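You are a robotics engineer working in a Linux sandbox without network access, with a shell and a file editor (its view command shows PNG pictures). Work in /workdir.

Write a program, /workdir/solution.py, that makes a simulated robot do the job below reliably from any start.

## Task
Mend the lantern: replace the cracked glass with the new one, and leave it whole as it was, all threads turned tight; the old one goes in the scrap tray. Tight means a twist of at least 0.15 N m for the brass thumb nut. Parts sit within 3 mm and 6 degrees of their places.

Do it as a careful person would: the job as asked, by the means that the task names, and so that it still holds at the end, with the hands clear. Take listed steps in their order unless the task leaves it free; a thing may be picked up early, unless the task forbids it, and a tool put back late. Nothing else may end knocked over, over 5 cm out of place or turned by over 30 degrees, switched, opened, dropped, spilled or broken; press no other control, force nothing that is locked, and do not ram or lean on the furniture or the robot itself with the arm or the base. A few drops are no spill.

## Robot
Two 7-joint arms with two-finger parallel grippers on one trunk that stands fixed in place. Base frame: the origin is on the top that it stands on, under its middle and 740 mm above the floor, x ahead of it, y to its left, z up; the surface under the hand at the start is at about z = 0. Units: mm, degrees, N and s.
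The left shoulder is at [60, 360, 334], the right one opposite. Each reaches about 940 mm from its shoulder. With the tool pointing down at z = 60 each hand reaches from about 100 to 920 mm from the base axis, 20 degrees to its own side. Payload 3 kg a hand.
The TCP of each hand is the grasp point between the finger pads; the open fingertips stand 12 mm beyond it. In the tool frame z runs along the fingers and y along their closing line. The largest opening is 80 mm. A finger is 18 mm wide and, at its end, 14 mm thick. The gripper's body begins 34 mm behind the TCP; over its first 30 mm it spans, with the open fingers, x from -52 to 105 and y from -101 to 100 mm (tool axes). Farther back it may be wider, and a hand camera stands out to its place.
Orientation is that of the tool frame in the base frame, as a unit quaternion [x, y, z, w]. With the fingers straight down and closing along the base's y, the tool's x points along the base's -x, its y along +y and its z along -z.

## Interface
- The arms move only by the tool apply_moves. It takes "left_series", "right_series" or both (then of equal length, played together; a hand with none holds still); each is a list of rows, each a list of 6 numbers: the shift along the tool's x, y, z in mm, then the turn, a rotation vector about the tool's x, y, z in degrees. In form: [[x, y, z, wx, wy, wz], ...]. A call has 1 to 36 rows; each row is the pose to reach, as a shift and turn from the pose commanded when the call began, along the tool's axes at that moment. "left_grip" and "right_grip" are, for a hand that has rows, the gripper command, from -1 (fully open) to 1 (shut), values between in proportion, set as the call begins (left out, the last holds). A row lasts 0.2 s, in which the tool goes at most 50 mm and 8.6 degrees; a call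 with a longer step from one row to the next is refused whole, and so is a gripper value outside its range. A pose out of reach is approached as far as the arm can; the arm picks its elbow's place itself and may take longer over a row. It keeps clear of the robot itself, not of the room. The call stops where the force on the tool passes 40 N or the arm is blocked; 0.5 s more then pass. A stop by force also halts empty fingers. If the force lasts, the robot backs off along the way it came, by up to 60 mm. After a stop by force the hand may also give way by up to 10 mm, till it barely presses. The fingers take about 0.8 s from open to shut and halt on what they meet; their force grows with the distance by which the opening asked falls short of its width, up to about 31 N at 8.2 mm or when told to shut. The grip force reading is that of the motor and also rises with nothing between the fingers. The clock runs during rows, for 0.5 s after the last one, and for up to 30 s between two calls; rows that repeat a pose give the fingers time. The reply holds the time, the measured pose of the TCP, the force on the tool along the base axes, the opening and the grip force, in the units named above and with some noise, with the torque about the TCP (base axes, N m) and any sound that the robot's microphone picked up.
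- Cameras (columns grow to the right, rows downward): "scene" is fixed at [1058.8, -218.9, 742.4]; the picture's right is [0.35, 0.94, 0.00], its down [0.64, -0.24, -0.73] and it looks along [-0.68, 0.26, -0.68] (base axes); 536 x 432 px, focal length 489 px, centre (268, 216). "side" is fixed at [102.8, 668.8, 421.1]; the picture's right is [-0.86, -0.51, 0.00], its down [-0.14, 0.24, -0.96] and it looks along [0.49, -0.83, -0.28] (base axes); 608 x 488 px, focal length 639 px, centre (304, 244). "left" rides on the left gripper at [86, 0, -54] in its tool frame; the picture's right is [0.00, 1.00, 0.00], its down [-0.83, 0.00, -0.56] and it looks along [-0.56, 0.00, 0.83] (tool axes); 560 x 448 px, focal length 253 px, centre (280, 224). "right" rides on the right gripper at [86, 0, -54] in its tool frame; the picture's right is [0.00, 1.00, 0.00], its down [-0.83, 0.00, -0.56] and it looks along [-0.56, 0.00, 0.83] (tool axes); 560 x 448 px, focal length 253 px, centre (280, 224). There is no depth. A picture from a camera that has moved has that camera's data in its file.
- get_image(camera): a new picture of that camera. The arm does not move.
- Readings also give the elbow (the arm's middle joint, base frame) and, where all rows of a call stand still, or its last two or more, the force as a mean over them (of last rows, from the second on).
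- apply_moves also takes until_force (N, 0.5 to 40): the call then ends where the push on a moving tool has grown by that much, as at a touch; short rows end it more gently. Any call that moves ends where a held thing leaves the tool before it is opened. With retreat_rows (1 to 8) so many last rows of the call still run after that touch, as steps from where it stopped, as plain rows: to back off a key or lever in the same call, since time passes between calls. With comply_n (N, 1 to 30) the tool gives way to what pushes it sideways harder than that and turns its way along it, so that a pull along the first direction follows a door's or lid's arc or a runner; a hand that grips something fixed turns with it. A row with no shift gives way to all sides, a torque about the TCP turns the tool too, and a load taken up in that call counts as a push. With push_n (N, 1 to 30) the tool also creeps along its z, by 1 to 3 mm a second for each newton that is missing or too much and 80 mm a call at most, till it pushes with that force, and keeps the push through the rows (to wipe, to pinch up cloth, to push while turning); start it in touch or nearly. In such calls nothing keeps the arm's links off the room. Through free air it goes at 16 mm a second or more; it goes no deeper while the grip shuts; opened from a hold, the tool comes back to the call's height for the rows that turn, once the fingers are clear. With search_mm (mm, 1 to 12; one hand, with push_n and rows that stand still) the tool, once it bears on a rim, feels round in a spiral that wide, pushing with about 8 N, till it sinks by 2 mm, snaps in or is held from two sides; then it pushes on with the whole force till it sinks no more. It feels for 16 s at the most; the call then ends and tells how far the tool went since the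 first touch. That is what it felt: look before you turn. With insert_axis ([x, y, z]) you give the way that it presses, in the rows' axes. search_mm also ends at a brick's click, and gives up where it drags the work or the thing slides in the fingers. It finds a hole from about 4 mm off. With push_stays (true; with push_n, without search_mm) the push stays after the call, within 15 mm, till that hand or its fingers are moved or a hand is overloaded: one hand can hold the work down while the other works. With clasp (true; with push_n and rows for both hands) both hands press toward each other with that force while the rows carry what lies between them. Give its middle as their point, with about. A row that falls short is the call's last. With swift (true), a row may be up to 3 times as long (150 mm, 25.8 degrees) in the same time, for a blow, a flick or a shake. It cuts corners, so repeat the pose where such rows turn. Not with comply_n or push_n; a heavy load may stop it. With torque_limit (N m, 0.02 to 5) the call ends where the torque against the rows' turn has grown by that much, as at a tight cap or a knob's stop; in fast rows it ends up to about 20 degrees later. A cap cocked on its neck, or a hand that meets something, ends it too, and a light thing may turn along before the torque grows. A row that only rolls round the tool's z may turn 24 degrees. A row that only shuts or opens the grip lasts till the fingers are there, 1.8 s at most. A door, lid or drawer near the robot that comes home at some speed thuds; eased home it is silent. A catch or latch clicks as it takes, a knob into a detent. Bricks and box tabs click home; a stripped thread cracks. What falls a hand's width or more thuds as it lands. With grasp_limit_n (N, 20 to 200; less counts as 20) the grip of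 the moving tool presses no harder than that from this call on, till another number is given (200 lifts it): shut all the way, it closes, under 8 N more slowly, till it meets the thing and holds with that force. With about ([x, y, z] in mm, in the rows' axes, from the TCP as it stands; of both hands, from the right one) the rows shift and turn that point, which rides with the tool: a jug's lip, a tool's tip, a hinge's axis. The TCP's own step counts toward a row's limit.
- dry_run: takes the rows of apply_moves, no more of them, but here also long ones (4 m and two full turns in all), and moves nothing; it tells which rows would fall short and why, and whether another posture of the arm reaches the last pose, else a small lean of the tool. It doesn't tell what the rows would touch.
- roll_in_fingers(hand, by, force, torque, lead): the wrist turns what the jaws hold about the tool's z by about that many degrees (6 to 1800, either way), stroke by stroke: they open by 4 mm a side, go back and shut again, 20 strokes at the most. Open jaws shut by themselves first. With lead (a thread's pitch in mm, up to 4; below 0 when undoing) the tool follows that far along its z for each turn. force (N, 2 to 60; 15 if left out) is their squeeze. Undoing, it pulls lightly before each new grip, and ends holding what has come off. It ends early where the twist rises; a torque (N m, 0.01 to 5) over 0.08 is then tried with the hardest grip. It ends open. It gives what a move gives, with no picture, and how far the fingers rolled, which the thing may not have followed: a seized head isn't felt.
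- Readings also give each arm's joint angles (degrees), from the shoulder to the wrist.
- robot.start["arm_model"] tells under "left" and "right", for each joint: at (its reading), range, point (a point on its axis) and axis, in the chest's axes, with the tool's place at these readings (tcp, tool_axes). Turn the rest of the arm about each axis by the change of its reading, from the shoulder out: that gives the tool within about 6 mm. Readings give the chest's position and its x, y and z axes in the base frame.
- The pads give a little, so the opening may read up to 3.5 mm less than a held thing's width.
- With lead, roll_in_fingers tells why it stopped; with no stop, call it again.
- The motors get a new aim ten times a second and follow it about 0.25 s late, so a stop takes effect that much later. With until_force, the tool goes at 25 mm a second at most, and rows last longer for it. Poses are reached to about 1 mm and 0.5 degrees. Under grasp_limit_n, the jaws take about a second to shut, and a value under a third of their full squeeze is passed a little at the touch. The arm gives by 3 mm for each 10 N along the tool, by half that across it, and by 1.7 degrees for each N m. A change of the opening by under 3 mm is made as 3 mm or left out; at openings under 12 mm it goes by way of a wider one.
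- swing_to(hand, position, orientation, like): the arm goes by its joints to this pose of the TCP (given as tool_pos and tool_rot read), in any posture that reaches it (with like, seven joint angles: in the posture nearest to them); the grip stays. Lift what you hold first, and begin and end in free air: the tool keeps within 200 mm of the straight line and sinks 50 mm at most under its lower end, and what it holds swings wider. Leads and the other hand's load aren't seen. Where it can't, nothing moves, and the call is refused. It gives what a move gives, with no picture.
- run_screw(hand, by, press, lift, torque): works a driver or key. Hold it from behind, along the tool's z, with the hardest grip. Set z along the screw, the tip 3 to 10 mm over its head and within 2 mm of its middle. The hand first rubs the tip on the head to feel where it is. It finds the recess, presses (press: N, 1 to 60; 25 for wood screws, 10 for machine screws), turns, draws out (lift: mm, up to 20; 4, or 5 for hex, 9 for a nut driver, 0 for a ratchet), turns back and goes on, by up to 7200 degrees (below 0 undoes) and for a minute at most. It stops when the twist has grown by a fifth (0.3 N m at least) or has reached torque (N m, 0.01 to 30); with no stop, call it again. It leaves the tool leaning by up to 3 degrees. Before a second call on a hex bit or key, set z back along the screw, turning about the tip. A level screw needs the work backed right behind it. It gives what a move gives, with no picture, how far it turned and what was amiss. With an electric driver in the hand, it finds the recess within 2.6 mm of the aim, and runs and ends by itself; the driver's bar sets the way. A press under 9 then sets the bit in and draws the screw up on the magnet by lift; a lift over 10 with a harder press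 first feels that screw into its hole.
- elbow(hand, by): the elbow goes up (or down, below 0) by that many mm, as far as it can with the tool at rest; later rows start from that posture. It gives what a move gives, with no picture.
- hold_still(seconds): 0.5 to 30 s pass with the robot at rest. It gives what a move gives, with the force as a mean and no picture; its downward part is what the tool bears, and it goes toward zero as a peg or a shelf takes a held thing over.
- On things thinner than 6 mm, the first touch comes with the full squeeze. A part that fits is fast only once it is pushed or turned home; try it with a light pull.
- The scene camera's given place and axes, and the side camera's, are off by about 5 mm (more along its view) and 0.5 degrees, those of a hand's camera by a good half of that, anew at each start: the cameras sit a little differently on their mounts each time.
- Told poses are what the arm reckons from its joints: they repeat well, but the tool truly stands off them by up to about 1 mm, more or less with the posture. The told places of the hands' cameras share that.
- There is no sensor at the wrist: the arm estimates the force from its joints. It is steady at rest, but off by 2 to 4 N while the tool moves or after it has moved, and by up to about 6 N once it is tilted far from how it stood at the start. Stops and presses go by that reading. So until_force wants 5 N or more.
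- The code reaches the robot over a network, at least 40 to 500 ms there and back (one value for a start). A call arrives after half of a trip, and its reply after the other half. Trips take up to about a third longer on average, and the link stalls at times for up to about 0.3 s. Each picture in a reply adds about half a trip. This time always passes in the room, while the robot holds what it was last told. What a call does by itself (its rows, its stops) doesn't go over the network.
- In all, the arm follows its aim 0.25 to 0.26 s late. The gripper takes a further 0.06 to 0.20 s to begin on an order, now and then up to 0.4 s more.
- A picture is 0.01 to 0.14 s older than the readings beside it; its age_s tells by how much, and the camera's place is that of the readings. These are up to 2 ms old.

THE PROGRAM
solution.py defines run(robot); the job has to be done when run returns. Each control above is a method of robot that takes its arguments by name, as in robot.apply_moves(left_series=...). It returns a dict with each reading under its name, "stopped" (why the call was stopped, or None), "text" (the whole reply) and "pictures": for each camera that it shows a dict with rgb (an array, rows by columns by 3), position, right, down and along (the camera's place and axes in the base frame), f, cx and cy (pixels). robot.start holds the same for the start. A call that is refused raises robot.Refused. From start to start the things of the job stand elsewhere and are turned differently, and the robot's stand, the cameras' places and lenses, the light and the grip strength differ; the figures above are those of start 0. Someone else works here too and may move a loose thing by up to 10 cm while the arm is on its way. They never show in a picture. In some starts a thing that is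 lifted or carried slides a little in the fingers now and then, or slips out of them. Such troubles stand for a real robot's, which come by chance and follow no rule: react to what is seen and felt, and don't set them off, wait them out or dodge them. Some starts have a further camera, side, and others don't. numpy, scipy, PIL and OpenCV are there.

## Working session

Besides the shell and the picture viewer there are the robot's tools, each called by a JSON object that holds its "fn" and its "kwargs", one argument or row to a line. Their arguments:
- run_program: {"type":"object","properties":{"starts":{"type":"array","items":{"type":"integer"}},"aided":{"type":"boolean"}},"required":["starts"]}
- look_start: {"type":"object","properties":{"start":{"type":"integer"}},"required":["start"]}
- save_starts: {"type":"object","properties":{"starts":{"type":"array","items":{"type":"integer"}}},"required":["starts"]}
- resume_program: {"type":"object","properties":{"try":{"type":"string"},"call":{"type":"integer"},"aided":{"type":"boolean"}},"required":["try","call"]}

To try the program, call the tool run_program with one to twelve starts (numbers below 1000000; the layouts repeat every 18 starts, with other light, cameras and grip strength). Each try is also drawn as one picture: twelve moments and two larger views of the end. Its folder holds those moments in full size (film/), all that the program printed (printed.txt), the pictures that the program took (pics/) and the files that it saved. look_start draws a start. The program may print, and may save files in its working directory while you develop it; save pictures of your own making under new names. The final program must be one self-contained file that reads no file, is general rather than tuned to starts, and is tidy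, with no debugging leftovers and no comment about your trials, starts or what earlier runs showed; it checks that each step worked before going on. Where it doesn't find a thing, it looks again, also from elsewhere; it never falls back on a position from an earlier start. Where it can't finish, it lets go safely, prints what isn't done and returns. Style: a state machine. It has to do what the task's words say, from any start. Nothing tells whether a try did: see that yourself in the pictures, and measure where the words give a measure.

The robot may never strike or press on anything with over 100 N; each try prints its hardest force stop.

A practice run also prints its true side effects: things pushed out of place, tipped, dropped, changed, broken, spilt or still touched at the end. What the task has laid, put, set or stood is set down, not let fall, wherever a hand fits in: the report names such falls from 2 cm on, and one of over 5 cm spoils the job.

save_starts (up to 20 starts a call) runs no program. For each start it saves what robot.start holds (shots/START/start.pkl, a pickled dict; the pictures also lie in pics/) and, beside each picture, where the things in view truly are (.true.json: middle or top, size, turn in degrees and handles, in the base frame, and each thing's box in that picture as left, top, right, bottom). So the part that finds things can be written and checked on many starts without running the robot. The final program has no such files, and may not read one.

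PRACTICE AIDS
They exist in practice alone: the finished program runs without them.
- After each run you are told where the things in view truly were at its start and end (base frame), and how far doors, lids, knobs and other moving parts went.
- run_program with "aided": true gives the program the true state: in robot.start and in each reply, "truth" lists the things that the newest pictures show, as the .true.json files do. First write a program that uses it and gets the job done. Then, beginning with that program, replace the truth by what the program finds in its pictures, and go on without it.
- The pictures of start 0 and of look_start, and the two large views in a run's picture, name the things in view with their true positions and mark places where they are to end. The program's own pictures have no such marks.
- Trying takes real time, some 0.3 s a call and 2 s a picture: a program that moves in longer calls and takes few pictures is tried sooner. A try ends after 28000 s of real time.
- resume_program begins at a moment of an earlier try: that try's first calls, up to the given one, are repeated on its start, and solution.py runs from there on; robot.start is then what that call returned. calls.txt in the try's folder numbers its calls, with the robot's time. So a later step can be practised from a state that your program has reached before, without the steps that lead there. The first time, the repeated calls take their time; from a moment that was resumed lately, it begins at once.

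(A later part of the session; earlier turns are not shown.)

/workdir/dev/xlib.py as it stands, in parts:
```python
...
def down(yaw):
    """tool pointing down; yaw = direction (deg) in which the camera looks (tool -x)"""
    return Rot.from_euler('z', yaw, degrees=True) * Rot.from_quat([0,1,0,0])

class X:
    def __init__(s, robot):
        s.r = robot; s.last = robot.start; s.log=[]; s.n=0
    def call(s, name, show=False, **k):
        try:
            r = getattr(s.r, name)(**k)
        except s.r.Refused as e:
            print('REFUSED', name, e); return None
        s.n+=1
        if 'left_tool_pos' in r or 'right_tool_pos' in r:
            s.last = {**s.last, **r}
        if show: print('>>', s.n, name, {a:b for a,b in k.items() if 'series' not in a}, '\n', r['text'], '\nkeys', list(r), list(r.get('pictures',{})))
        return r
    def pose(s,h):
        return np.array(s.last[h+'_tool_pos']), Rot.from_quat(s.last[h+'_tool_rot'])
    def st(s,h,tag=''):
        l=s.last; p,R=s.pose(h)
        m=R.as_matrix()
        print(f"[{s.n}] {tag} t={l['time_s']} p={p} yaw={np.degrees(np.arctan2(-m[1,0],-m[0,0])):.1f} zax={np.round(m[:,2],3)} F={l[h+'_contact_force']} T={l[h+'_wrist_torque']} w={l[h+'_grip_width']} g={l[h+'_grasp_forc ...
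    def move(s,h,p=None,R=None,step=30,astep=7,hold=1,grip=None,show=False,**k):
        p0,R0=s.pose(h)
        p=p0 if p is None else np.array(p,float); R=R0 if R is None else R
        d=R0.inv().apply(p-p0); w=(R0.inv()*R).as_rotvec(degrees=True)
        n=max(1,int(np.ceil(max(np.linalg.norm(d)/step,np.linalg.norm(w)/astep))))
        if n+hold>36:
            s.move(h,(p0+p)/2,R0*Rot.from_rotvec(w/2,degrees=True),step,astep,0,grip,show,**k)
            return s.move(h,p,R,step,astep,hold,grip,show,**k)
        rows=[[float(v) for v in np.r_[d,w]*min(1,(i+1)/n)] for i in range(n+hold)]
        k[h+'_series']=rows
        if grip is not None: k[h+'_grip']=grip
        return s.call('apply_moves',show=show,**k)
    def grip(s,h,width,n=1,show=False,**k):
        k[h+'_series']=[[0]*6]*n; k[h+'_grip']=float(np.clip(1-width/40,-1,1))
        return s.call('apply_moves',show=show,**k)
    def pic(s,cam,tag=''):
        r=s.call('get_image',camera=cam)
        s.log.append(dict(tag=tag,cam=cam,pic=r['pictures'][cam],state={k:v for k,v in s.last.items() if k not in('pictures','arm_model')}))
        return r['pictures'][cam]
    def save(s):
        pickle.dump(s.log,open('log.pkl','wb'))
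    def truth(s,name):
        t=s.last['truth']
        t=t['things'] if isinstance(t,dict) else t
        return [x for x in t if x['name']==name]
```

{"fn": "run_program", "kwargs": {
  "starts": [0],
  "aided": true
}}

```text
start 0: the program ran to its end; ended at 35 s after 32 calls; force stops 0; side effects: none; picture: runs/002_start0/film.png
truly, at the start (base frame, mm): glass middle [233.0, 79.0, 55.0], turned 7.0 degrees; lantern roof middle [389.0, -35.0, 161.0], turned 135.0 degrees; brass thumb nut middle [428.0, -74.0, 137.0], turned 135.0 degrees; brass thumb nut middle [350.0, 3.0, 137.0], turned 135.0 degrees; cracked glass middle [389.0, -35.0, 73.0], turned 135.0 degrees; lantern scrap top [620.0, -150.0, 4.0], turned 154.0 degrees; leaflet middle [225.0, -255.0, 133.0], turned 126.0 degrees; scrap tray middle [620.0, -150.0, 18.0], turned 154.0 degrees; lantern foot middle [389.0, -35.0, 71.0], turned 135.0 degrees
truly, at the end (base frame, mm): glass middle [233.0, 79.0, 55.0], turned 7.0 degrees; lantern roof middle [389.0, -35.0, 161.0], turned 135.0 degrees; brass thumb nut middle [428.0, -74.0, 137.0], turned 135.0 degrees; brass thumb nut middle [350.0, 3.0, 137.0], turned 135.0 degrees; cracked glass middle [389.0, -35.0, 73.0], turned 135.0 degrees; lantern scrap top [620.0, -150.0, 4.0], turned 154.0 degrees; lantern foot middle [389.0, -35.0, 71.0], turned 135.0 degrees; leaflet middle [225.0, -255.0, 133.0], turned 126.0 degrees; scrap tray middle [620.0, -150.0, 18.0], turned 154.0 degrees
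.07]
right_grip_width: 79.9
right_grasp_force: 0.0
right_joint angles: [-2.5, -17.0, -4.4, 126.9, -1.4, 70.1, -6.2]
right_elbow: [46.0, -366.0, 660.0]
chest position: [0.2, -0.1, 334.0]
chest axes: [[1.0, 0.0, 0.0], [0.0, 1.0, 0.0], [0.0, 0.0, 1.0]] 
keys ['stopped', 'text', 'time_s', 'left_tool_pos', 'left_tool_rot', 'left_contact_force', 'left_mean force', 'left_wrist_torque', 'left_grip_width', 'left_grasp_force', 'left_joint angles', 'left_elbow', 'right_tool_pos', 'right_tool_rot', 'right_contact_force', 'right_mean force', 'right_wrist_torque', 'right_grip_width', 'right_grasp_force', 'right_joint angles', 'right_elbow', 'chest position', 'chest axes', 'truth', 'pictures'] []
[6]  t=8.1 p=[389.1 -34.7 300.3] yaw=-44.9 zax=[ 0.001  0.002 -1.   ] F=[1.4, 0.7, 2.1] T=[-0.14, 0.09, -0.19] w=79.9 g=0.0 q=[26.3, -4.0, 23.6, 127.8, 1.8, 56.0, 3.9] stop=None
[8]  t=9.7 p=[388.6 -35.5 224.3] yaw=-45.4 zax=[-0.004 -0.005 -1.   ] F=[1.7, 0.4, 0.2] T=[0.08, -0.16, -0.1] w=79.9 g=0.0 q=[26.3, 2.9, 23.9, 132.6, -1.2, 44.7, 5.6] stop=None
[11]  t=13.4 p=[389.4 -35.3 299.7] yaw=-89.7 zax=[-0.001  0.004 -1.   ] F=[0.7, 0.4, 1.8] T=[0.09, -0.18, -0.16] w=79.9 g=0.1 q=[27.5, -3.8, 22.4, 127.6, 1.6, 56.0, -40.7] stop=None
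[13]  t=15.0 p=[388.9 -35.1 224.2] yaw=-90.2 zax=[ 0.004 -0.007 -1.   ] F=[1.0, -1.2, 1.1] T=[0.28, -0.26, -0.06] w=79.9 g=0.0 q=[27.6, 2.7, 22.7, 132.9, -1.3, 44.2, -39.0] stop=None
[16]  t=18.7 p=[389.4 -35.4 300.5] yaw=-134.8 zax=[ 0.001  0.003 -1.   ] F=[-0.2, -2.8, 0.3] T=[0.33, -0.39, -0.19] w=79.9 g=0.0 q=[28.8, -3.8, 21.2, 127.7, 1.5, 56.0, -85.7] stop=None
[18]  t=20.3 p=[388.1 -34.5 224.6] yaw=-134.7 zax=[-0.003 -0.003 -1.   ] F=[1.3, -1.2, 1.4] T=[0.06, -0.11, -0.21] w=79.9 g=0.0 q=[28.7, 2.6, 21.5, 132.7, -0.9, 44.8, -83.9] stop=None
[21]  t=26.6 p=[389.3 -35.  299.7] yaw=-0.0 zax=[ 0.006  0.004 -1.   ] F=[0.9, 0.7, 2.2] T=[0.02, 0.02, -0.25] w=79.9 g=0.1 q=[23.9, -4.0, 26.0, 127.9, 1.7, 55.7, 48.9] stop=None
[23]  t=28.2 p=[388.3 -35.9 225.4] yaw=-0.1 zax=[-0.006 -0.002 -1.   ] F=[1.3, 0.4, 0.3] T=[0.03, -0.09, -0.12] w=79.9 g=0.2 q=[24.1, 2.9, 26.2, 132.4, -1.3, 45.1, 51.1] stop=None
[26]  t=31.9 p=[389.5 -35.2 299.7] yaw=44.7 zax=[ 0.007  0.005 -1.   ] F=[0.9, -1.4, -1.1] T=[0.29, 0.04, -0.1] w=79.9 g=0.0 q=[22.2, -4.1, 27.7, 127.9, 1.7, 55.7, 93.6] stop=None
[28]  t=33.5 p=[388.3 -35.7 224.7] yaw=45.1 zax=[-0.004 -0.002 -1.   ] F=[1.4, -0.6, 0.9] T=[0.11, -0.16, -0.05] w=79.9 g=0.1 q=[22.4, 3.0, 27.9, 132.5, -1.7, 44.9, 96.6] stop=None
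```

```bash
cd /workdir; ls runs/002_start0 runs/002_start0/*/ | head -80; head -c 5000 runs/002_start0/printed.txt; head -5 runs/002_start0/calls.txt
```

```text
runs/002_start0:
calls.txt
film
film.png
log.pkl
pics
printed.txt
solution.py

runs/002_start0/film/:
00_0s.png
01_6s.png
02_6s.png
03_11s.png
04_17s.png
05_22s.png
06_22s.png
07_28s.png
08_34s.png
09_35s.png
10_35s.png
11_35s.png

runs/002_start0/pics/:
000_left.json
000_left.png
000_right.json
000_right.png
000_scene.json
000_scene.png
000_side.json
000_side.png
004_left.json
004_left.png
008_left.json
008_left.png
010_left.json
010_left.png
014_left.json
014_left.png
016_left.json
016_left.png
020_left.json
020_left.png
022_left.json
022_left.png
026_left.json
026_left.png
029_left.json
029_left.png
032_left.json
032_left.png
035_left.json
035_left.png
037_scene.json
037_scene.png
038_side.json
038_side.png
<class 'list'> ['Refused', 'start']
>> 1 apply_moves {} 
 time_s: 2.2
left_tool_pos: [616.1, 259.3, 330.1]
left_tool_rot: [0.0, 1.0, 0.0, 0.0]
left_contact_force: [0.1, -0.1, 0.1]
left_wrist_torque: [0.02, -0.01, -0.03]
left_grip_width: 79.9
left_grasp_force: 0.1
left_joint angles: [6.6, 3.1, 3.7, 115.0, -0.2, 62.0, 10.4]
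left_elbow: [158.0, 343.0, 644.9]
right_tool_pos: [520.2, -420.1, 400.3]
right_tool_rot: [0.0, 1.0, 0.0, 0.0]
right_contact_force: [-0.5, -1.2, -0.2]
right_wrist_torque: [0.1, -0.02, -0.06]
right_grip_width: 79.9
right_grasp_force: 0.1
right_joint angles: [-2.5, -17.0, -4.4, 126.8, -1.4, 70.1, -6.3]
right_elbow: [46.0, -366.0, 660.0]
right joints allow a turn about the tool's z of: [130.0, -210.0]
chest position: [0.2, -0.1, 334.0]
chest axes: [[1.0, 0.0, 0.0], [0.0, 1.0, 0.0], [0.0, 0.0, 1.0]] 
keys ['stopped', 'text', 'time_s', 'left_tool_pos', 'left_tool_rot', 'left_contact_force', 'left_wrist_torque', 'left_grip_width', 'left_grasp_force', 'left_joint angles', 'left_elbow', 'right_tool_pos', 'right_tool_rot', 'right_contact_force', 'right_wrist_torque', 'right_grip_width', 'right_grasp_force', 'right_joint angles', 'right_elbow', "right joints allow a turn about the tool's z of", 'chest position', 'chest axes', 'truth', 'pictures'] []
>> 2 apply_moves {} 
 time_s: 5.6
left_tool_pos: [389.2, -35.0, 330.1]
left_tool_rot: [0.382, 0.924, 0.0, -0.002]
left_contact_force: [0.0, 0.7, 0.8]
left_wrist_torque: [0.03, -0.16, -0.08]
left_grip_width: 79.9
left_grasp_force: 0.1
left_joint angles: [26.3, -5.9, 23.3, 125.2, 2.8, 60.5, 3.2]
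left_elbow: [83.9, 312.1, 656.1]
right_tool_pos: [520.0, -419.9, 400.3]
right_tool_rot: [0.0, 1.0, -0.001, 0.0]
right_contact_force: [-0.4, -1.3, -0.3]
right_wrist_torque: [0.11, -0.02, -0.05]
right_grip_width: 79.9
right_grasp_force: 0.0
right_joint angles: [-2.5, -17.0, -4.4, 126.9, -1.4, 70.1, -6.3]
right_elbow: [46.0, -366.0, 660.0]
left joints allow a turn about the tool's z of: [210.0, -110.0]
chest position: [0.2, -0.1, 334.0]
chest axes: [[1.0, 0.0, 0.0], [0.0, 1.0, 0.0], [0.0, 0.0, 1.0]] 
keys ['stopped', 'text', 'time_s', 'left_tool_pos', 'left_tool_rot', 'left_contact_force', 'left_wrist_torque', 'left_grip_width', 'left_grasp_force', 'left_joint angles', 'left_elbow', 'right_tool_pos', 'right_tool_rot', 'right_contact_force', 'right_wrist_torque', 'right_grip_width', 'right_grasp_force', 'right_joint angles', 'right_elbow', "left joints allow a turn about the tool's z of", 'chest position', 'chest axes', 'truth', 'pictures'] []
>> 3 get_image {'camera': 'left'} 
 taken 
keys ['stopped', 'text', 'taken', 'truth', 'pictures'] ['left']
>> 4 dry_run {} 
 left hand would fall short: row 2 (row 2: the arm is stretched; short by 213.0 mm and 0.0 degrees; no clear posture reaches the last pose from here) 
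keys ['stopped', 'text', 'left hand would fall short', 'truth', 'pictures'] []
>> 5 hold_still {'seconds': 0.5} 
 time_s: 6.9
left_tool_pos: [389.0, -35.1, 330.1]
left_tool_rot: [0.382, 0.924, 0.001, 0.0]
left_contact_force: [-0.4, 0.5, 0.5]
left_mean force: [-0.42, 0.51, 0.46]
left_wrist_torque: [0.08, -0.22, -0.07]
left_grip_width: 79.9
left_grasp_force: 0.0
left_joint angles: [26.3, -6.0, 23.4, 125.2, 2.6, 60.4, 3.3]
left_elbow: [83.9, 312.1, 656.1]
right_tool_pos: [520.2, -419.7, 400.3]
right_tool_rot: [0.0, 1.0, -0.001, 0.0]
right_contact_force: [-0.5, -1.3, -0.2]
right_mean force: [-0.43, -1.25, -0.18]
right_wrist_torque: [0.11, -0.02, -0.07]
right_grip_width: 79.9
right_grasp_force: 0.0
right_joint angles: [-2.5, -17.0, -4.4, 126.9, -1.4, 70.1, -6.2]
right_elbow: [46.0, -366.0, 660.0]
chest position: [0.2, -0.1, 334.0]
chest axes: [[1.0, 0.0, 0.0], [0.0, 1.0, 0.0], [0.0, 0.0, 1.0]] 
keys ['stopped', 'text', 'time_s', 'left_tool_pos', 'left_tool_rot', 'left_contact_force', 'left_mean force', 'left_wrist_torque', 'left_grip_width', 'left_grasp_force', 'left_joint angles', 'left_elbow', 'right_tool_pos', 'right_tool_rot', 'right_contact_force', 'right_mean force', 'right_wrist_torque', 'right_grip_width', 'right_grasp_force', 'right_joint angles', 'right_elbow', 'chest position', 'chest axes', 'truth', 'pictures'] []
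[6]  t=8.1 p=[389.1 -34.7 300.3] yaw=-44.9 zax=[ 0.001  0.002 -1.   ] F=[1.4, 0.7, 2.1] T=[-0.14, 0.09, -0.19] w=79.9 g=0.0 q=[26.3, -4.0, 23.6, 127.8, 1.8, 56.0, 3.9] stop=None
[8]  t=9.7 p=[388.6 -35.5 224.3] yaw=-45.4 zax=[-0.004 -0.005 -1.   ] F=[1.7, 0.4, 0.2] T=[0.08, -0.16, -0.1] w=79.9 g=0.0 q=[26.3, 2.9, 23.9, 132.6, -1.2, 44.7, 5.6] stop=None
[11]  t=13.4 p=[389.4 -35.3 299.7] yaw=-89.7 zax=[-0.001  0.004 -1.   ] F=[0.7, 0.4, 1.8] T=[0.09, -0.18, -0.16] w=79.9 g=0.1 q=[27.5, -3.8, 22.4, 127.6, 1.6, 56.0, -40.7] stop=None
[13]  t=15.0 p=[388.9 -35.1 224.2] yaw=-90.2 zax=[ 0.004 -0.007 -1.   ] F=[1.0, -1.2, 1.1] T=[0.28, -0.26, -0.06] w=79.9 g=0.0 q=[27.6, 2.7, 22.7, 132.9, -1.3, 44.2, -39.0] stop=None
[16]  t=18.7 p=[389.4 -35.4 300.5] yaw=-134.8 zax=[ 0.001  0.003 -1.   ] F=[-0.2, -2.8, 0.3] T=[0.33, -0.39, -0.19] w=79.9 g=0.0 q=[28.81 2.2 s apply_moves
2 5.6 s apply_moves
3 5.7 s get_image
4 5.8 s dry_run
5 6.9 s hold_still
```

```bash
cd /workdir; cat > dev/mont.py <<'EOF'
import sys
from PIL import Image
def mont(files,out,cols=3,scale=1,crop=None):
    ims=[(Image.open(f) if isinstance(f,str) else Image.fromarray(f)).convert('RGB') for f in files]
    if crop: ims=[i.crop(crop) for i in ims]
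    ims=[i.resize((int(i.width*scale),int(i.height*scale)),Image.LANCZOS) for i in ims]
    w=max(i.width for i in ims);h=max(i.height for i in ims)
    W=Image.new('RGB',(w*min(cols,len(ims)),h*((len(ims)+cols-1)//cols)))
    for k,im in enumerate(ims): W.paste(im,((k%cols)*w,(k//cols)*h))
    W.save(out)
if __name__=='__main__':
    mont(sys.argv[4:],sys.argv[1],int(sys.argv[2]),float(sys.argv[3]))
EOF
p=runs/002_start0/pics; python3 dev/mont.py v/a.png 3 1 $p/008_left.png $p/010_left.png $p/016_left.png $p/022_left.png $p/029_left.png $p/038_side.png
```

```text
(no output)
```

View /workdir/v/a.png

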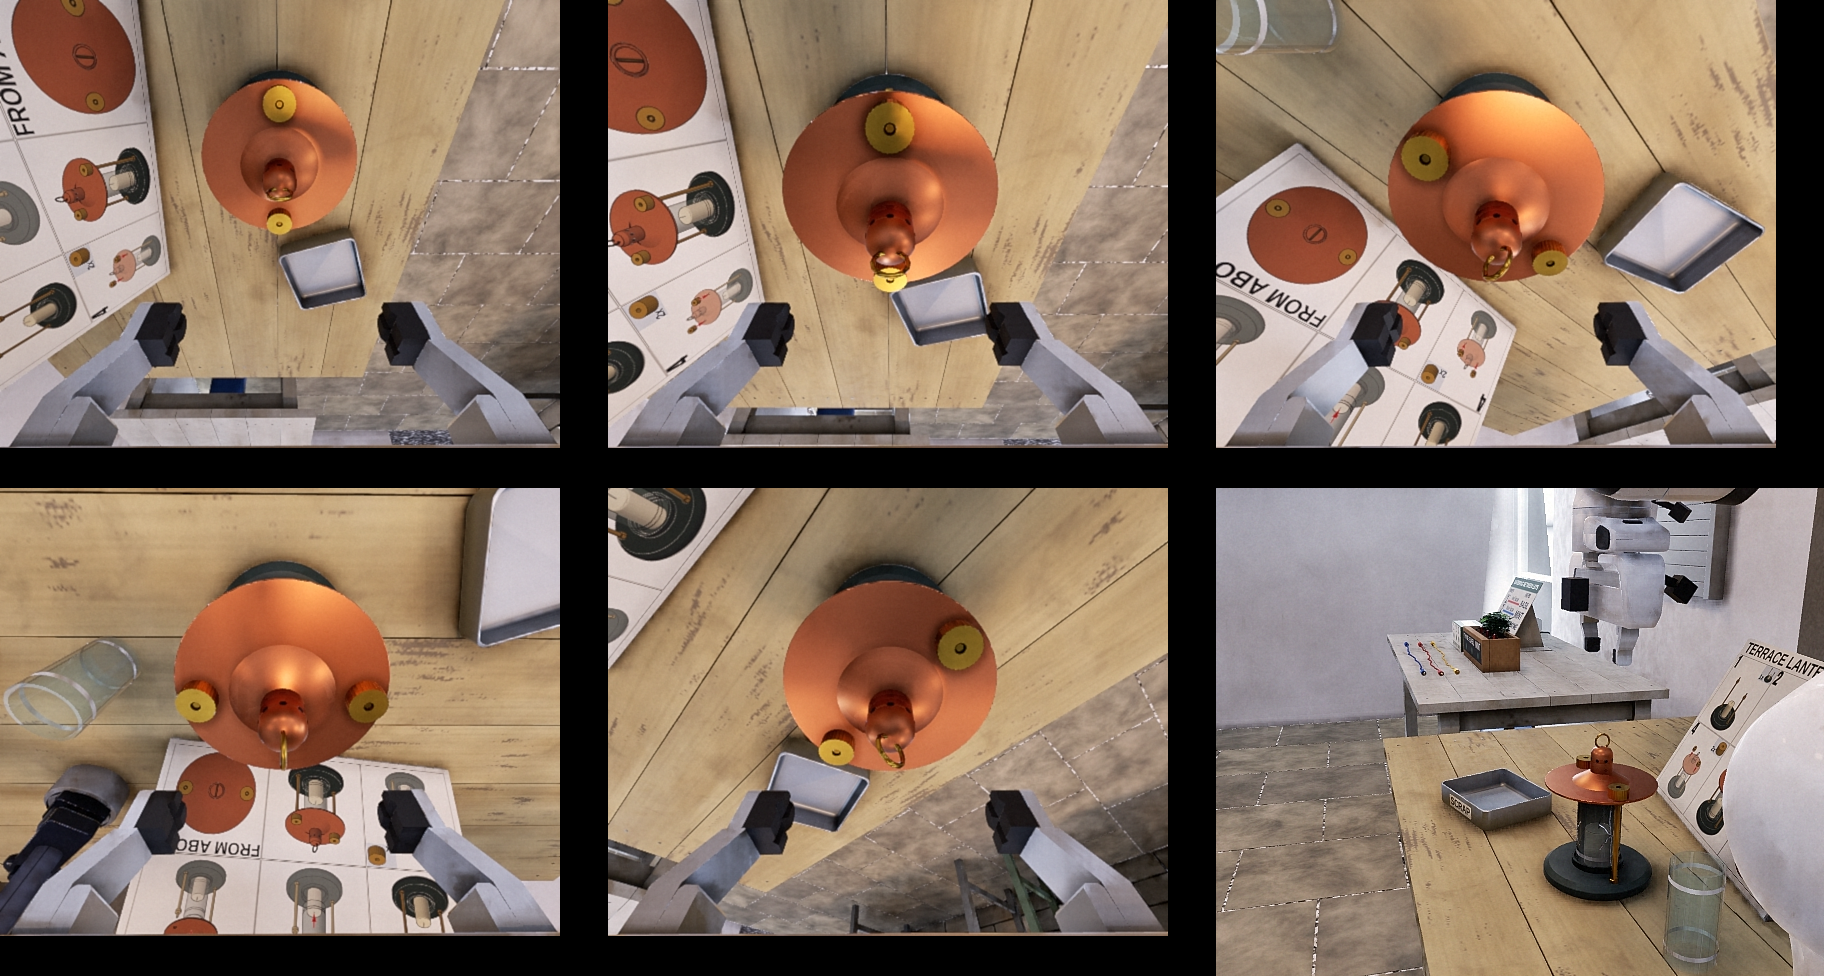

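```bash
cd /workdir/dev && python3 - <<'EOF'
s=open('xlib.py').read()
s=s.replace("s.log=[]; s.n=0","s.log=[]; s.n=0; s.cmd={}")
s=s.replace("        s.n+=1\n","""        s.n+=1
        if name in('roll_in_fingers','swing_to') or r.get('stopped') or any(a in k for a in('push_n','comply_n','until_force','torque_limit')): s.cmd={}
""")
s=s.replace("""        if 'left_tool_pos' in r or 'right_tool_pos' in r:
            s.last = {**s.last, **r}
""","""        s.last = {**s.last, **r}
""")
s=s.replace("""if show: print('>>', s.n, name, {a:b for a,b in k.items() if 'series' not in a}, '\\n', r['text'], '\\nkeys', list(r), list(r.get('pictures',{})))""",
"""if show: print('>>', s.n, name, {a:b for a,b in k.items() if 'series' not in a}, ' | '.join(l for l in r['text'].split('\\n') if not l.startswith(('left_','right_','chest','time_s','left joints','right joints'))))""")
s=s.replace("""        p0,R0=s.pose(h)
        p=p0 if""","""        p0,R0=s.cmd.get(h) or s.pose(h)
        p=p0 if""")
s=s.replace("""        if grip is not None: k[h+'_grip']=grip
""","""        if grip is not None: k[h+'_grip']=grip
        s.cmd[h]=(p,R)
""")
s=s.replace(""" q={l[h+'_joint angles']}""","")
s+='''    def tr(s,*names):
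        print('    truth:', ' | '.join(f"{t['name'][-9:]} {t.get('centre')} y{t.get('yaw')} t{t.get('tilt')}" for n in names for t in s.truth(n)))
'''
open('xlib.py','w').write(s)
EOF
cat > e2.py <<'EOF'
def run(robot):
    x=X(robot); h='left'
    c=np.array([388.9,-35.4,0.]); u=np.array([-1,1,0])/2**.5
    a=c+55*u
    x.move('right',[520,-420,400])
    x.move(h,a+[0,0,260],down(-45),grip=0); x.st(h)
    for i in range(3):
        x.call('hold_still',seconds=0.5); x.st(h)
    x.move(h,a+[0,0,175]); x.st(h); x.pic(h)
    x.move(h,a+[0,0,146],until_force=8,show=True); x.st(h); x.pic(h); x.pic('side')
    x.call('hold_still',seconds=1); x.st(h)
    x.grip(h,0,grasp_limit_n=20,show=True); x.st(h); x.pic(h); x.tr('brass thumb nut','lantern foot')
    for i in range(8):
        x.call('roll_in_fingers',hand=h,by=-360,force=15,lead=-1.0,show=True); x.st(h); x.pic(h); x.pic('side'); x.tr('brass thumb nut','lantern foot')
        if x.last[h+'_grip_width']<26: break
    x.save()
EOF
cat xlib.py e2.py > ../solution.py
```

```text
(no output)
```

{"fn": "run_program", "kwargs": {
  "starts": [0],
  "aided": true
}}

```text
start 0: the program ran to its end; ended at 86 s after 19 calls; force stops 0; side effects: none; picture: runs/003_start0/film.png
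truly, at the start (base frame, mm): glass middle [233.0, 79.0, 55.0], turned 7.0 degrees; lantern roof middle [389.0, -35.0, 161.0], turned 135.0 degrees; brass thumb nut middle [428.0, -74.0, 137.0], turned 135.0 degrees; brass thumb nut middle [350.0, 3.0, 137.0], turned 135.0 degrees; cracked glass middle [389.0, -35.0, 73.0], turned 135.0 degrees; lantern scrap top [620.0, -150.0, 4.0], turned 154.0 degrees; leaflet middle [225.0, -255.0, 133.0], turned 126.0 degrees; scrap tray middle [620.0, -150.0, 18.0], turned 154.0 degrees; lantern foot middle [389.0, -35.0, 71.0], turned 135.0 degrees
truly, at the end (base frame, mm): glass middle [233.0, 79.0, 55.0], turned 7.0 degrees; lantern roof middle [384.0, -56.0, 161.0], turned 159.0 degrees; brass thumb nut middle [435.0, -76.0, 137.0], turned 159.0 degrees; brass thumb nut middle [332.0, -37.0, 138.0], turned -117.0 degrees; cracked glass middle [383.0, -56.0, 73.0], turned 158.0 degrees; lantern scrap top [620.0, -150.0, 4.0], turned 154.0 degrees; lantern foot middle [384.0, -57.0, 71.0], turned 159.0 degrees; leaflet middle [225.0, -255.0, 133.0], turned 126.0 degrees; scrap tray middle [620.0, -150.0, 18.0], turned 154.0 degrees
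[2]  t=5.6 p=[349.7   3.9 259.9] yaw=-44.8 zax=[ 0.003  0.003 -1.   ] F=[0.1, 0.2, 0.9] T=[-0.02, -0.13, -0.11] w=40.0 g=0.1 stop=None
[3]  t=6.7 p=[349.9   4.2 260. ] yaw=-44.8 zax=[ 0.001  0.002 -1.   ] F=[0.0, 0.2, 0.9] T=[-0.02, -0.15, -0.11] w=40.0 g=0.0 stop=None
[4]  t=7.8 p=[349.9   4.2 260. ] yaw=-44.8 zax=[ 0.001  0.002 -1.   ] F=[0.0, 0.2, 1.0] T=[-0.03, -0.15, -0.09] w=40.0 g=0.1 stop=None
[5]  t=8.9 p=[349.9   4.1 260. ] yaw=-44.8 zax=[ 0.001  0.002 -1.   ] F=[0.1, 0.2, 0.9] T=[-0.04, -0.15, -0.1] w=40.0 g=0.1 stop=None
[6]  t=10.2 p=[349.1   3.5 174.9] yaw=-44.8 zax=[ 0.003  0.003 -1.   ] F=[1.8, 0.0, 0.1] T=[0.11, -0.33, 0.01] w=40.0 g=0.2 stop=None
>> 8 apply_moves {'until_force': 8} 
[8]  t=12.3 p=[349.6   4.2 146. ] yaw=-44.8 zax=[ 0.001  0.002 -1.   ] F=[0.1, -0.2, 1.1] T=[0.08, -0.23, 0.08] w=40.0 g=0.0 stop=None
[11]  t=14.2 p=[349.6   4.2 146.1] yaw=-44.8 zax=[ 0.001  0.002 -1.   ] F=[0.0, -0.2, 1.0] T=[0.06, -0.24, 0.09] w=40.0 g=0.1 stop=None
>> 12 apply_moves {'grasp_limit_n': 20, 'left_grip': 1.0} 
[12]  t=15.6 p=[349.6   4.2 146. ] yaw=-44.8 zax=[ 0.001  0.002 -1.   ] F=[-0.1, 0.1, 1.2] T=[0.06, -0.28, 0.08] w=24.5 g=18.6 stop=None
    truth: thumb nut [428.0, -74.0, 137.0] y135.0 t0 | thumb nut [350.0, 3.0, 137.0] y135.0 t0 | tern foot [389.0, -35.0, 71.0] y135.0 t0
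>> 14 roll_in_fingers {'hand': 'left', 'by': -360, 'force': 15, 'lead': -1.0} stopped: the force on the tool changed by as much as was asked; the commanded pose is now the measured one | fingers rolled: -110.0 | strokes: 4
[14]  t=81.0 p=[352.6   0.5 184.3] yaw=-136.0 zax=[ 0.007 -0.006 -1.   ] F=[0.0, 0.7, 3.9] T=[-0.16, -0.3, -0.11] w=79.9 g=0.0 stop=the force on the tool changed by as much as was asked; the commanded pose is now the measured one
    truth: thumb nut [435.0, -76.0, 137.0] y159.0 t0 | thumb nut [332.0, -37.0, 138.0] y-117.0 t0 | tern foot [384.0, -57.0, 71.0] y159.0 t0
>> 17 roll_in_fingers {'hand': 'left', 'by': -360, 'force': 15, 'lead': -1.0} fingers rolled: 0.0 | strokes: 0 | stopped: the jaws are shut, and hold nothing
[17]  t=85.8 p=[352.    1.4 183.7] yaw=-135.8 zax=[-0.    -0.004 -1.   ] F=[0.5, -0.5, 2.2] T=[0.13, -0.3, -0.08] w=0.0 g=0.0 stop=the jaws are shut, and hold nothing
    truth: thumb nut [435.0, -76.0, 137.0] y159.0 t0 | thumb nut [332.0, -37.0, 138.0] y-117.0 t0 | tern foot [384.0, -57.0, 71.0] y159.0 t0
```

View /workdir/runs/003_start0/film.png

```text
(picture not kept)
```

```bash
cd /workdir; cat runs/003_start0/calls.txt | tr '\n' ';'; ls runs/003_start0/pics/*.png
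```

```text
1 2.2 s apply_moves;2 5.6 s apply_moves;3 6.7 s hold_still;4 7.8 s hold_still;5 8.9 s hold_still;6 10.2 s apply_moves;7 10.3 s get_image;8 12.3 s apply_moves;9 12.4 s get_image;10 12.6 s get_image;11 14.2 s hold_still;12 15.6 s apply_moves;13 15.9 s get_image;14 81.0 s roll_in_fingers;15 81.1 s get_image;16 81.3 s get_image;17 85.8 s roll_in_fingers;18 85.9 s get_image;19 86.1 s get_image;runs/003_start0/pics/000_left.png
runs/003_start0/pics/000_right.png
runs/003_start0/pics/000_scene.png
runs/003_start0/pics/000_side.png
runs/003_start0/pics/008_left.png
runs/003_start0/pics/011_left.png
runs/003_start0/pics/012_side.png
runs/003_start0/pics/015_left.png
runs/003_start0/pics/018_left.png
runs/003_start0/pics/019_side.png
runs/003_start0/pics/021_left.png
runs/003_start0/pics/022_side.png
```

```bash
cd /workdir; p=runs/003_start0/pics; python3 - <<'EOF'
import sys; sys.path.insert(0,'dev')
from mont import *
p='runs/003_start0/pics/'
import numpy as np
a=Image.open(p+'015_left.png').crop((130,150,430,448)).resize((750,745),Image.LANCZOS)
b=Image.open(p+'012_side.png').crop((300,150,500,350)).resize((745,745),Image.LANCZOS)
mont([np.array(a),np.array(b)],'v/a.png')
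EOF
```

```text
(no output)
```

View /workdir/v/a.png

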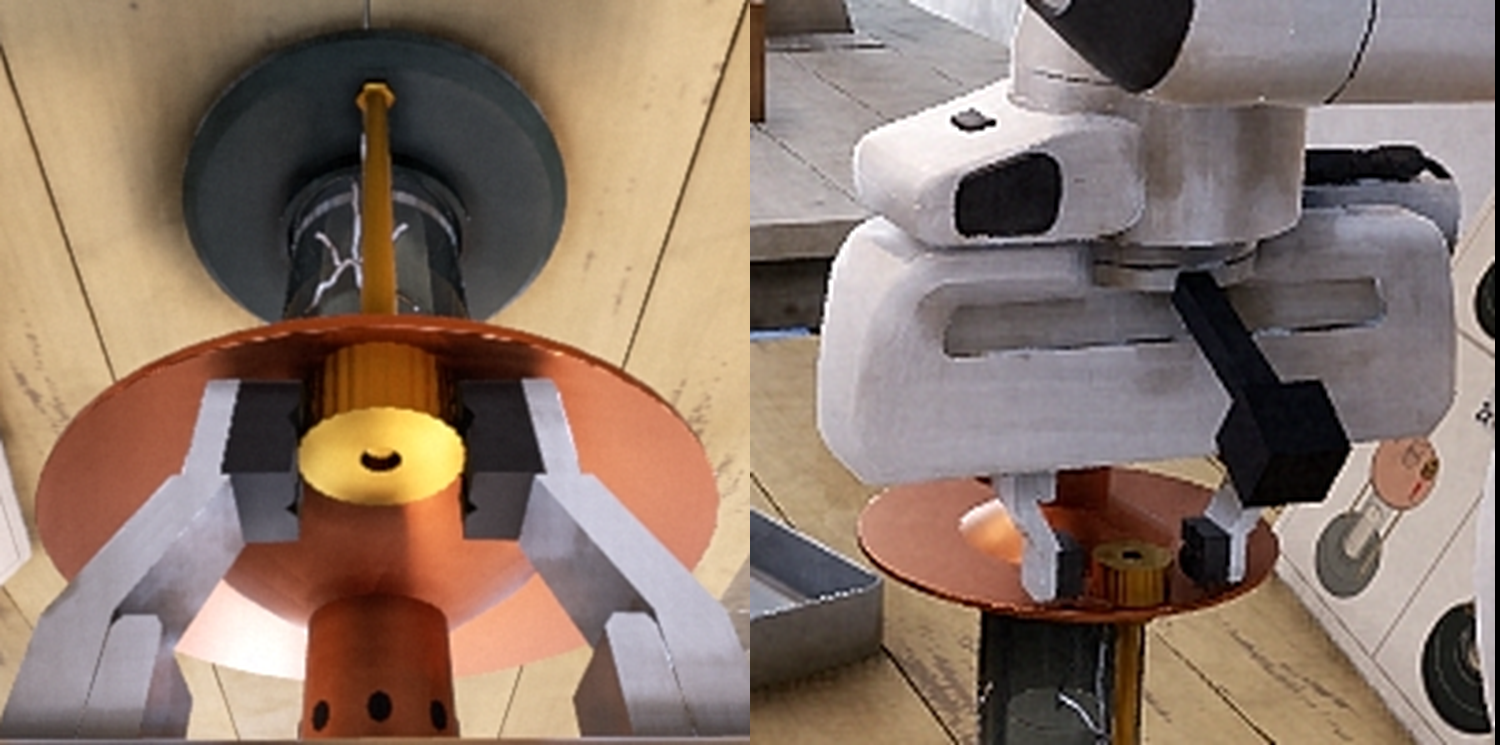

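```bash
cd /workdir/dev; cat > e3.py <<'EOF'
def run(robot):
    x=X(robot); h='left'
    x.grip(h,33); x.pic(h)
    p0,_=x.pose(h)
    for sg in (1,-1):
        x.tr('lantern foot'); f0=x.truth('lantern foot')[0]
        for a in range(20,100,8):
            x.move(h,p0,down(-45+sg*a),astep=4); x.st(h,f'{sg*a}')
            f=x.truth('lantern foot')[0]
            if f['centre']!=f0['centre'] or f['yaw']!=f0['yaw'] or np.linalg.norm(x.last['left_contact_force'])>5:
                x.pic(h); x.pic('side'); x.pic('scene'); x.tr('lantern foot'); break
        x.move(h,p0,down(-45))
EOF
cat xlib.py e3.py > ../solution.py
```

```text
(no output)
```

{"fn": "resume_program", "kwargs": {
  "try": "003_start0",
  "call": 11,
  "aided": true
}}

```text
start 0: the program ran to its end; ended at 35 s after 20 calls; force stops 0; side effects: none; picture: runs/004_start0/film.png
truly, at the start (base frame, mm): glass middle [233.0, 79.0, 55.0], turned 7.0 degrees; lantern roof middle [389.0, -35.0, 161.0], turned 135.0 degrees; brass thumb nut middle [428.0, -74.0, 137.0], turned 135.0 degrees; brass thumb nut middle [350.0, 3.0, 137.0], turned 135.0 degrees; cracked glass middle [389.0, -35.0, 73.0], turned 135.0 degrees; lantern scrap top [620.0, -150.0, 4.0], turned 154.0 degrees; leaflet middle [225.0, -255.0, 133.0], turned 126.0 degrees; scrap tray middle [620.0, -150.0, 18.0], turned 154.0 degrees; lantern foot middle [389.0, -35.0, 71.0], turned 135.0 degrees
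truly, at the end (base frame, mm): glass middle [233.0, 79.0, 55.0], turned 7.0 degrees; lantern roof middle [389.0, -36.0, 161.0], turned 135.0 degrees; brass thumb nut middle [428.0, -74.0, 137.0], turned 135.0 degrees; brass thumb nut middle [351.0, 3.0, 137.0], turned 135.0 degrees; cracked glass middle [390.0, -36.0, 73.0], turned 135.0 degrees; lantern scrap top [620.0, -150.0, 4.0], turned 154.0 degrees; lantern foot middle [389.0, -36.0, 71.0], turned 135.0 degrees; leaflet middle [225.0, -255.0, 133.0], turned 126.0 degrees; scrap tray middle [620.0, -150.0, 18.0], turned 154.0 degrees
    truth: tern foot [389.0, -35.0, 71.0] y135.0 t0
[3] 20 t=17.2 p=[349.9   4.  145.8] yaw=-25.3 zax=[ 0.003 -0.003 -1.   ] F=[-0.8, 2.5, 0.2] T=[-0.3, -0.25, -0.15] w=33.1 g=0.0 stop=None
[4] 28 t=18.4 p=[350.2   4.1 146. ] yaw=-17.1 zax=[ 0.002 -0.002 -1.   ] F=[1.1, -0.6, 0.7] T=[0.31, -0.13, 0.05] w=33.1 g=0.2 stop=None
[5] 36 t=19.8 p=[350.    4.  145.9] yaw=-9.3 zax=[ 0.002 -0.002 -1.   ] F=[2.2, 0.5, 1.0] T=[-0.08, -0.04, -0.1] w=33.1 g=0.0 stop=None
[6] 44 t=21.2 p=[349.6   3.9 145.9] yaw=-1.4 zax=[ 0.002 -0.002 -1.   ] F=[-0.8, 0.0, 1.7] T=[0.15, -0.17, -0.01] w=33.1 g=0.1 stop=None
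[7] 52 t=22.4 p=[348.2   3.7 146.6] yaw=6.7 zax=[ 0.    -0.006 -1.   ] F=[-4.3, -0.6, 2.4] T=[-0.05, -0.15, -0.39] w=33.1 g=0.0 stop=None
    truth: tern foot [390.0, -35.0, 71.0] y135.0 t0
    truth: tern foot [390.0, -35.0, 71.0] y135.0 t0
[12] -20 t=27.2 p=[349.9   4.1 145.9] yaw=-65.3 zax=[-0.001 -0.002 -1.   ] F=[1.4, 0.6, 2.4] T=[0.03, -0.08, 0.05] w=33.1 g=0.0 stop=None
[13] -28 t=28.4 p=[350.1   4.2 145.8] yaw=-73.3 zax=[-0.003 -0.    -1.   ] F=[2.1, 0.1, 1.3] T=[0.02, -0.02, 0.04] w=33.1 g=0.1 stop=None
[14] -36 t=29.6 p=[350.    4.1 145.7] yaw=-81.3 zax=[-0.003 -0.    -1.   ] F=[2.4, 1.5, 1.2] T=[-0.01, -0.07, -0.05] w=33.1 g=0.0 stop=None
[15] -44 t=30.8 p=[349.9   4.3 145.8] yaw=-89.4 zax=[-0.003 -0.    -1.   ] F=[1.6, 0.3, 0.4] T=[0.19, -0.11, -0.15] w=33.1 g=0.2 stop=None
[16] -52 t=32.0 p=[350.4   5.8 146.8] yaw=-96.5 zax=[ 0.     0.006 -1.   ] F=[1.9, 4.4, 1.0] T=[0.33, -0.1, 0.09] w=33.1 g=0.1 stop=None
    truth: tern foot [389.0, -36.0, 71.0] y135.0 t0
```

```bash
cd /workdir/dev; cat >> xlib.py <<'EOF'
    def sh(s,h,tag=''):
        l=s.last; p,R=s.pose(h); m=R.as_matrix()
        return f"{tag} p={p} y={np.degrees(np.arctan2(-m[1,0],-m[0,0])):.1f} F={l[h+'_contact_force']} Tz={l[h+'_wrist_torque'][2]} w={l[h+'_grip_width']} g={l[h+'_grasp_force']}"+(' STOP' if l['stopped'] else '')
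EOF
cat > e4.py <<'EOF'
def run(robot):
    x=X(robot); h='left'
    p0=np.array([350.0,3.5,146])
    def nut():
        n=min(x.truth('brass thumb nut'),key=lambda t:np.linalg.norm(np.array(t['centre'])[:2]-p0[:2])); f=x.truth('lantern foot')[0]
        return f"nut {n['centre']} {n['yaw']} t{n['tilt']} foot {f['centre']} {f['yaw']}"
    x.move(h,p0,down(-45-35),grip=1-33/40); x.pic(h)
    x.grip(h,0,grasp_limit_n=20)
    for a in range(-33,-10,2):
        x.move(h,p0,down(-45+a),hold=0); print(x.sh(h,a),nut())
    for i in range(16):
        x.move(h,p0,down(-45+35),astep=18); x.pic(h); print(x.sh(h,i),nut())
        if min(t['centre'][2] for t in x.truth('brass thumb nut') if t['centre'][1]>-30)>146: break
        x.grip(h,32)
        x.move(h,p0,down(-45-35),astep=23)
        x.grip(h,0)
    x.save()
EOF
cat xlib.py e4.py > ../solution.py
```

```text
(no output)
```

{"fn": "resume_program", "kwargs": {
  "try": "003_start0",
  "call": 11,
  "aided": true
}}

```text
start 0: the program ran to its end; ended at 126 s after 95 calls; force stops 0; side effects: lantern nut2 is still touched; picture: runs/005_start0/film.png
truly, at the start (base frame, mm): glass middle [233.0, 79.0, 55.0], turned 7.0 degrees; lantern roof middle [389.0, -35.0, 161.0], turned 135.0 degrees; brass thumb nut middle [428.0, -74.0, 137.0], turned 135.0 degrees; brass thumb nut middle [350.0, 3.0, 137.0], turned 135.0 degrees; cracked glass middle [389.0, -35.0, 73.0], turned 135.0 degrees; lantern scrap top [620.0, -150.0, 4.0], turned 154.0 degrees; leaflet middle [225.0, -255.0, 133.0], turned 126.0 degrees; scrap tray middle [620.0, -150.0, 18.0], turned 154.0 degrees; lantern foot middle [389.0, -35.0, 71.0], turned 135.0 degrees
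truly, at the end (base frame, mm): glass middle [233.0, 79.0, 55.0], turned 7.0 degrees; lantern roof middle [390.0, -36.0, 161.0], turned 136.0 degrees; brass thumb nut middle [429.0, -74.0, 137.0], turned 136.0 degrees; brass thumb nut middle [350.0, 2.0, 140.0], turned 127.0 degrees; cracked glass middle [390.0, -37.0, 73.0], turned 136.0 degrees; lantern scrap top [620.0, -150.0, 4.0], turned 154.0 degrees; lantern foot middle [390.0, -36.0, 71.0], turned 136.0 degrees; leaflet middle [225.0, -255.0, 133.0], turned 126.0 degrees; scrap tray middle [620.0, -150.0, 18.0], turned 154.0 degrees
145.8] y=-58.7 F=[-0.6, -2.2, 1.2] Tz=-0.14 w=22.7 g=16.4 nut [350.0, 2.0, 137.0] 144.0 t0 foot [389.0, -36.0, 71.0] 136.0
-11 p=[349.3   2.7 145.8] y=-56.7 F=[-0.7, -2.6, 0.9] Tz=-0.11 w=22.7 g=16.2 nut [350.0, 2.0, 137.0] 146.0 t0 foot [389.0, -36.0, 71.0] 136.0
0 p=[349.4   2.7 145.8] y=-10.3 F=[-4.0, -2.0, 2.1] Tz=-0.22 w=22.7 g=16.1 nut [350.0, 3.0, 138.0] -168.0 t0 foot [389.0, -36.0, 71.0] 136.0
1 p=[349.4   2.7 145.5] y=-9.9 F=[-0.1, -4.4, 1.2] Tz=-0.1 w=24.5 g=18.3 nut [350.0, 2.0, 138.0] -97.0 t0 foot [389.0, -36.0, 71.0] 136.0
2 p=[349.8   2.4 146.4] y=-10.1 F=[0.2, -1.5, -0.9] Tz=-0.13 w=22.7 g=16.9 nut [350.0, 2.0, 138.0] -32.0 t0 foot [390.0, -36.0, 71.0] 136.0
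3 p=[349.7   3.2 145.9] y=-10.1 F=[-2.7, -1.0, 0.6] Tz=-0.05 w=24.5 g=18.2 nut [351.0, 3.0, 138.0] 38.0 t0 foot [390.0, -36.0, 71.0] 135.0
4 p=[349.7   3.  145.7] y=-10.2 F=[-1.1, -1.0, 1.2] Tz=-0.05 w=22.7 g=16.0 nut [350.0, 2.0, 138.0] 102.0 t0 foot [390.0, -36.0, 71.0] 136.0
5 p=[349.5   2.9 146.6] y=-9.9 F=[-3.3, -2.2, 4.1] Tz=-0.21 w=24.5 g=18.6 nut [350.0, 3.0, 138.0] 173.0 t0 foot [390.0, -36.0, 71.0] 136.0
6 p=[349.4   2.7 146.4] y=-10.1 F=[-4.8, -0.9, 3.3] Tz=-0.25 w=22.7 g=16.1 nut [350.0, 2.0, 139.0] -123.0 t0 foot [390.0, -36.0, 71.0] 136.0
7 p=[349.5   2.7 146.2] y=-9.9 F=[-0.4, -4.2, 0.3] Tz=-0.13 w=24.5 g=17.8 nut [350.0, 2.0, 139.0] -52.0 t0 foot [390.0, -36.0, 71.0] 136.0
8 p=[349.5   2.7 146.1] y=-10.0 F=[-1.2, -5.1, 0.7] Tz=-0.15 w=22.7 g=18.8 nut [350.0, 3.0, 139.0] 12.0 t0 foot [390.0, -36.0, 71.0] 136.0
9 p=[349.6   2.9 145.9] y=-10.0 F=[-2.5, -1.0, 1.4] Tz=-0.15 w=24.5 g=17.9 nut [350.0, 3.0, 139.0] 83.0 t0 foot [390.0, -36.0, 71.0] 136.0
10 p=[349.6   3.  146. ] y=-10.0 F=[-1.2, -0.3, 1.3] Tz=-0.27 w=22.7 g=18.6 nut [350.0, 3.0, 139.0] 147.0 t0 foot [390.0, -36.0, 71.0] 136.0
11 p=[349.6   3.  146.3] y=-10.3 F=[1.7, -2.2, 1.0] Tz=-0.16 w=24.5 g=18.1 nut [350.0, 2.0, 140.0] -143.0 t0 foot [390.0, -36.0, 71.0] 136.0
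12 p=[349.9   2.7 145.5] y=-10.2 F=[1.4, 1.1, 0.1] Tz=-0.05 w=23.0 g=16.9 nut [351.0, 2.0, 140.0] -78.0 t0 foot [390.0, -36.0, 71.0] 136.0
13 p=[349.6   2.7 146.4] y=-10.1 F=[-0.7, -2.4, 0.3] Tz=0.0 w=24.5 g=17.7 nut [350.0, 2.0, 140.0] -8.0 t0 foot [390.0, -36.0, 71.0] 136.0
14 p=[349.7   2.7 146.2] y=-10.2 F=[-0.5, -3.6, 0.9] Tz=-0.15 w=23.0 g=15.9 nut [350.0, 2.0, 140.0] 57.0 t0 foot [390.0, -36.0, 71.0] 136.0
15 p=[349.6   2.7 146.2] y=-10.3 F=[-1.6, -3.0, 0.7] Tz=-0.03 w=24.5 g=18.8 nut [350.0, 2.0, 140.0] 127.0 t0 foot [390.0, -36.0, 71.0] 136.0
```

```bash
cd /workdir; head -11 runs/005_start0/printed.txt; cd dev; cat > e5.py <<'EOF'
def run(robot):
    x=X(robot); h='left'
    p0=np.array([350.0,3.0,146])
    def nut():
        n=min(x.truth('brass thumb nut'),key=lambda t:np.linalg.norm(np.array(t['centre'])[:2]-p0[:2])); f=x.truth('lantern foot')[0]
        return f"nut {n['centre']} {n['yaw']} t{n['tilt']} foot {f['centre']} {f['yaw']}"
    for i in range(16,64):
        x.move(h,p0,down(-45+35),astep=18); x.pic(h); print(x.sh(h,i),nut())
        x.move(h,p0+[0,0,1.5]); x.pic(h); print('      pull',x.sh(h,i),nut())
        if max(t['centre'][2] for t in x.truth('brass thumb nut'))>149.5: break
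        x.move(h,p0)
        x.grip(h,32)
        p0[2]+=0.19
        x.move(h,p0,down(-45-35),astep=23)
        x.grip(h,0)
    x.save()
EOF
cat xlib.py e5.py > ../solution.py
```

```text
-33 p=[350.1   3.4 146.2] y=-78.6 F=[1.0, -0.7, 0.9] Tz=-0.25 w=23.8 g=16.8 nut [350.0, 3.0, 137.0] 135.0 t0 foot [389.0, -35.0, 71.0] 135.0
-31 p=[350.1   3.6 146.2] y=-76.2 F=[1.8, 0.1, 0.7] Tz=-0.16 w=23.8 g=16.9 nut [350.0, 3.0, 137.0] 135.0 t0 foot [389.0, -35.0, 71.0] 135.0
-29 p=[349.8   3.6 146. ] y=-74.2 F=[2.1, 0.0, 1.2] Tz=-0.16 w=23.4 g=16.2 nut [350.0, 3.0, 137.0] 135.0 t0 foot [389.0, -35.0, 71.0] 135.0
-27 p=[349.7   3.7 146. ] y=-72.2 F=[1.4, -0.6, 1.4] Tz=0.04 w=23.0 g=17.4 nut [350.0, 3.0, 137.0] 135.0 t0 foot [389.0, -35.0, 71.0] 135.0
-25 p=[349.7   3.8 146. ] y=-70.4 F=[1.9, 0.1, 0.6] Tz=-0.17 w=23.0 g=17.6 nut [350.0, 3.0, 137.0] 135.0 t0 foot [389.0, -35.0, 71.0] 135.0
-23 p=[349.5   3.5 146. ] y=-68.4 F=[-1.7, 4.2, 2.7] Tz=-0.34 w=22.7 g=16.2 nut [350.0, 3.0, 137.0] 135.0 t0 foot [389.0, -36.0, 71.0] 135.0
-21 p=[349.5   3.3 146. ] y=-66.7 F=[-2.4, 1.6, 2.0] Tz=-0.3 w=22.7 g=16.6 nut [350.0, 3.0, 137.0] 136.0 t0 foot [389.0, -36.0, 71.0] 135.0
-19 p=[349.3   2.7 145.8] y=-65.0 F=[-0.9, -1.9, 2.1] Tz=-0.47 w=22.7 g=16.4 nut [350.0, 2.0, 137.0] 138.0 t0 foot [389.0, -36.0, 71.0] 136.0
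-17 p=[349.3   2.7 145.8] y=-62.7 F=[0.0, -2.8, 0.7] Tz=-0.34 w=22.7 g=16.6 nut [350.0, 2.0, 137.0] 140.0 t0 foot [389.0, -36.0, 71.0] 136.0
-15 p=[349.3   2.7 145.8] y=-60.7 F=[-0.4, -2.6, 0.8] Tz=-0.3 w=22.7 g=16.2 nut [350.0, 2.0, 137.0] 142.0 t0 foot [389.0, -36.0, 71.0] 136.0
-13 p=[349.3   2.7 145.8] y=-58.7 F=[-0.6, -2.2, 1.2] Tz=-0.14 w=22.7 g=16.4 nut [350.0, 2.0, 137.0] 144.0 t0 foot [389.0, -36.0, 71.0] 136.0
```

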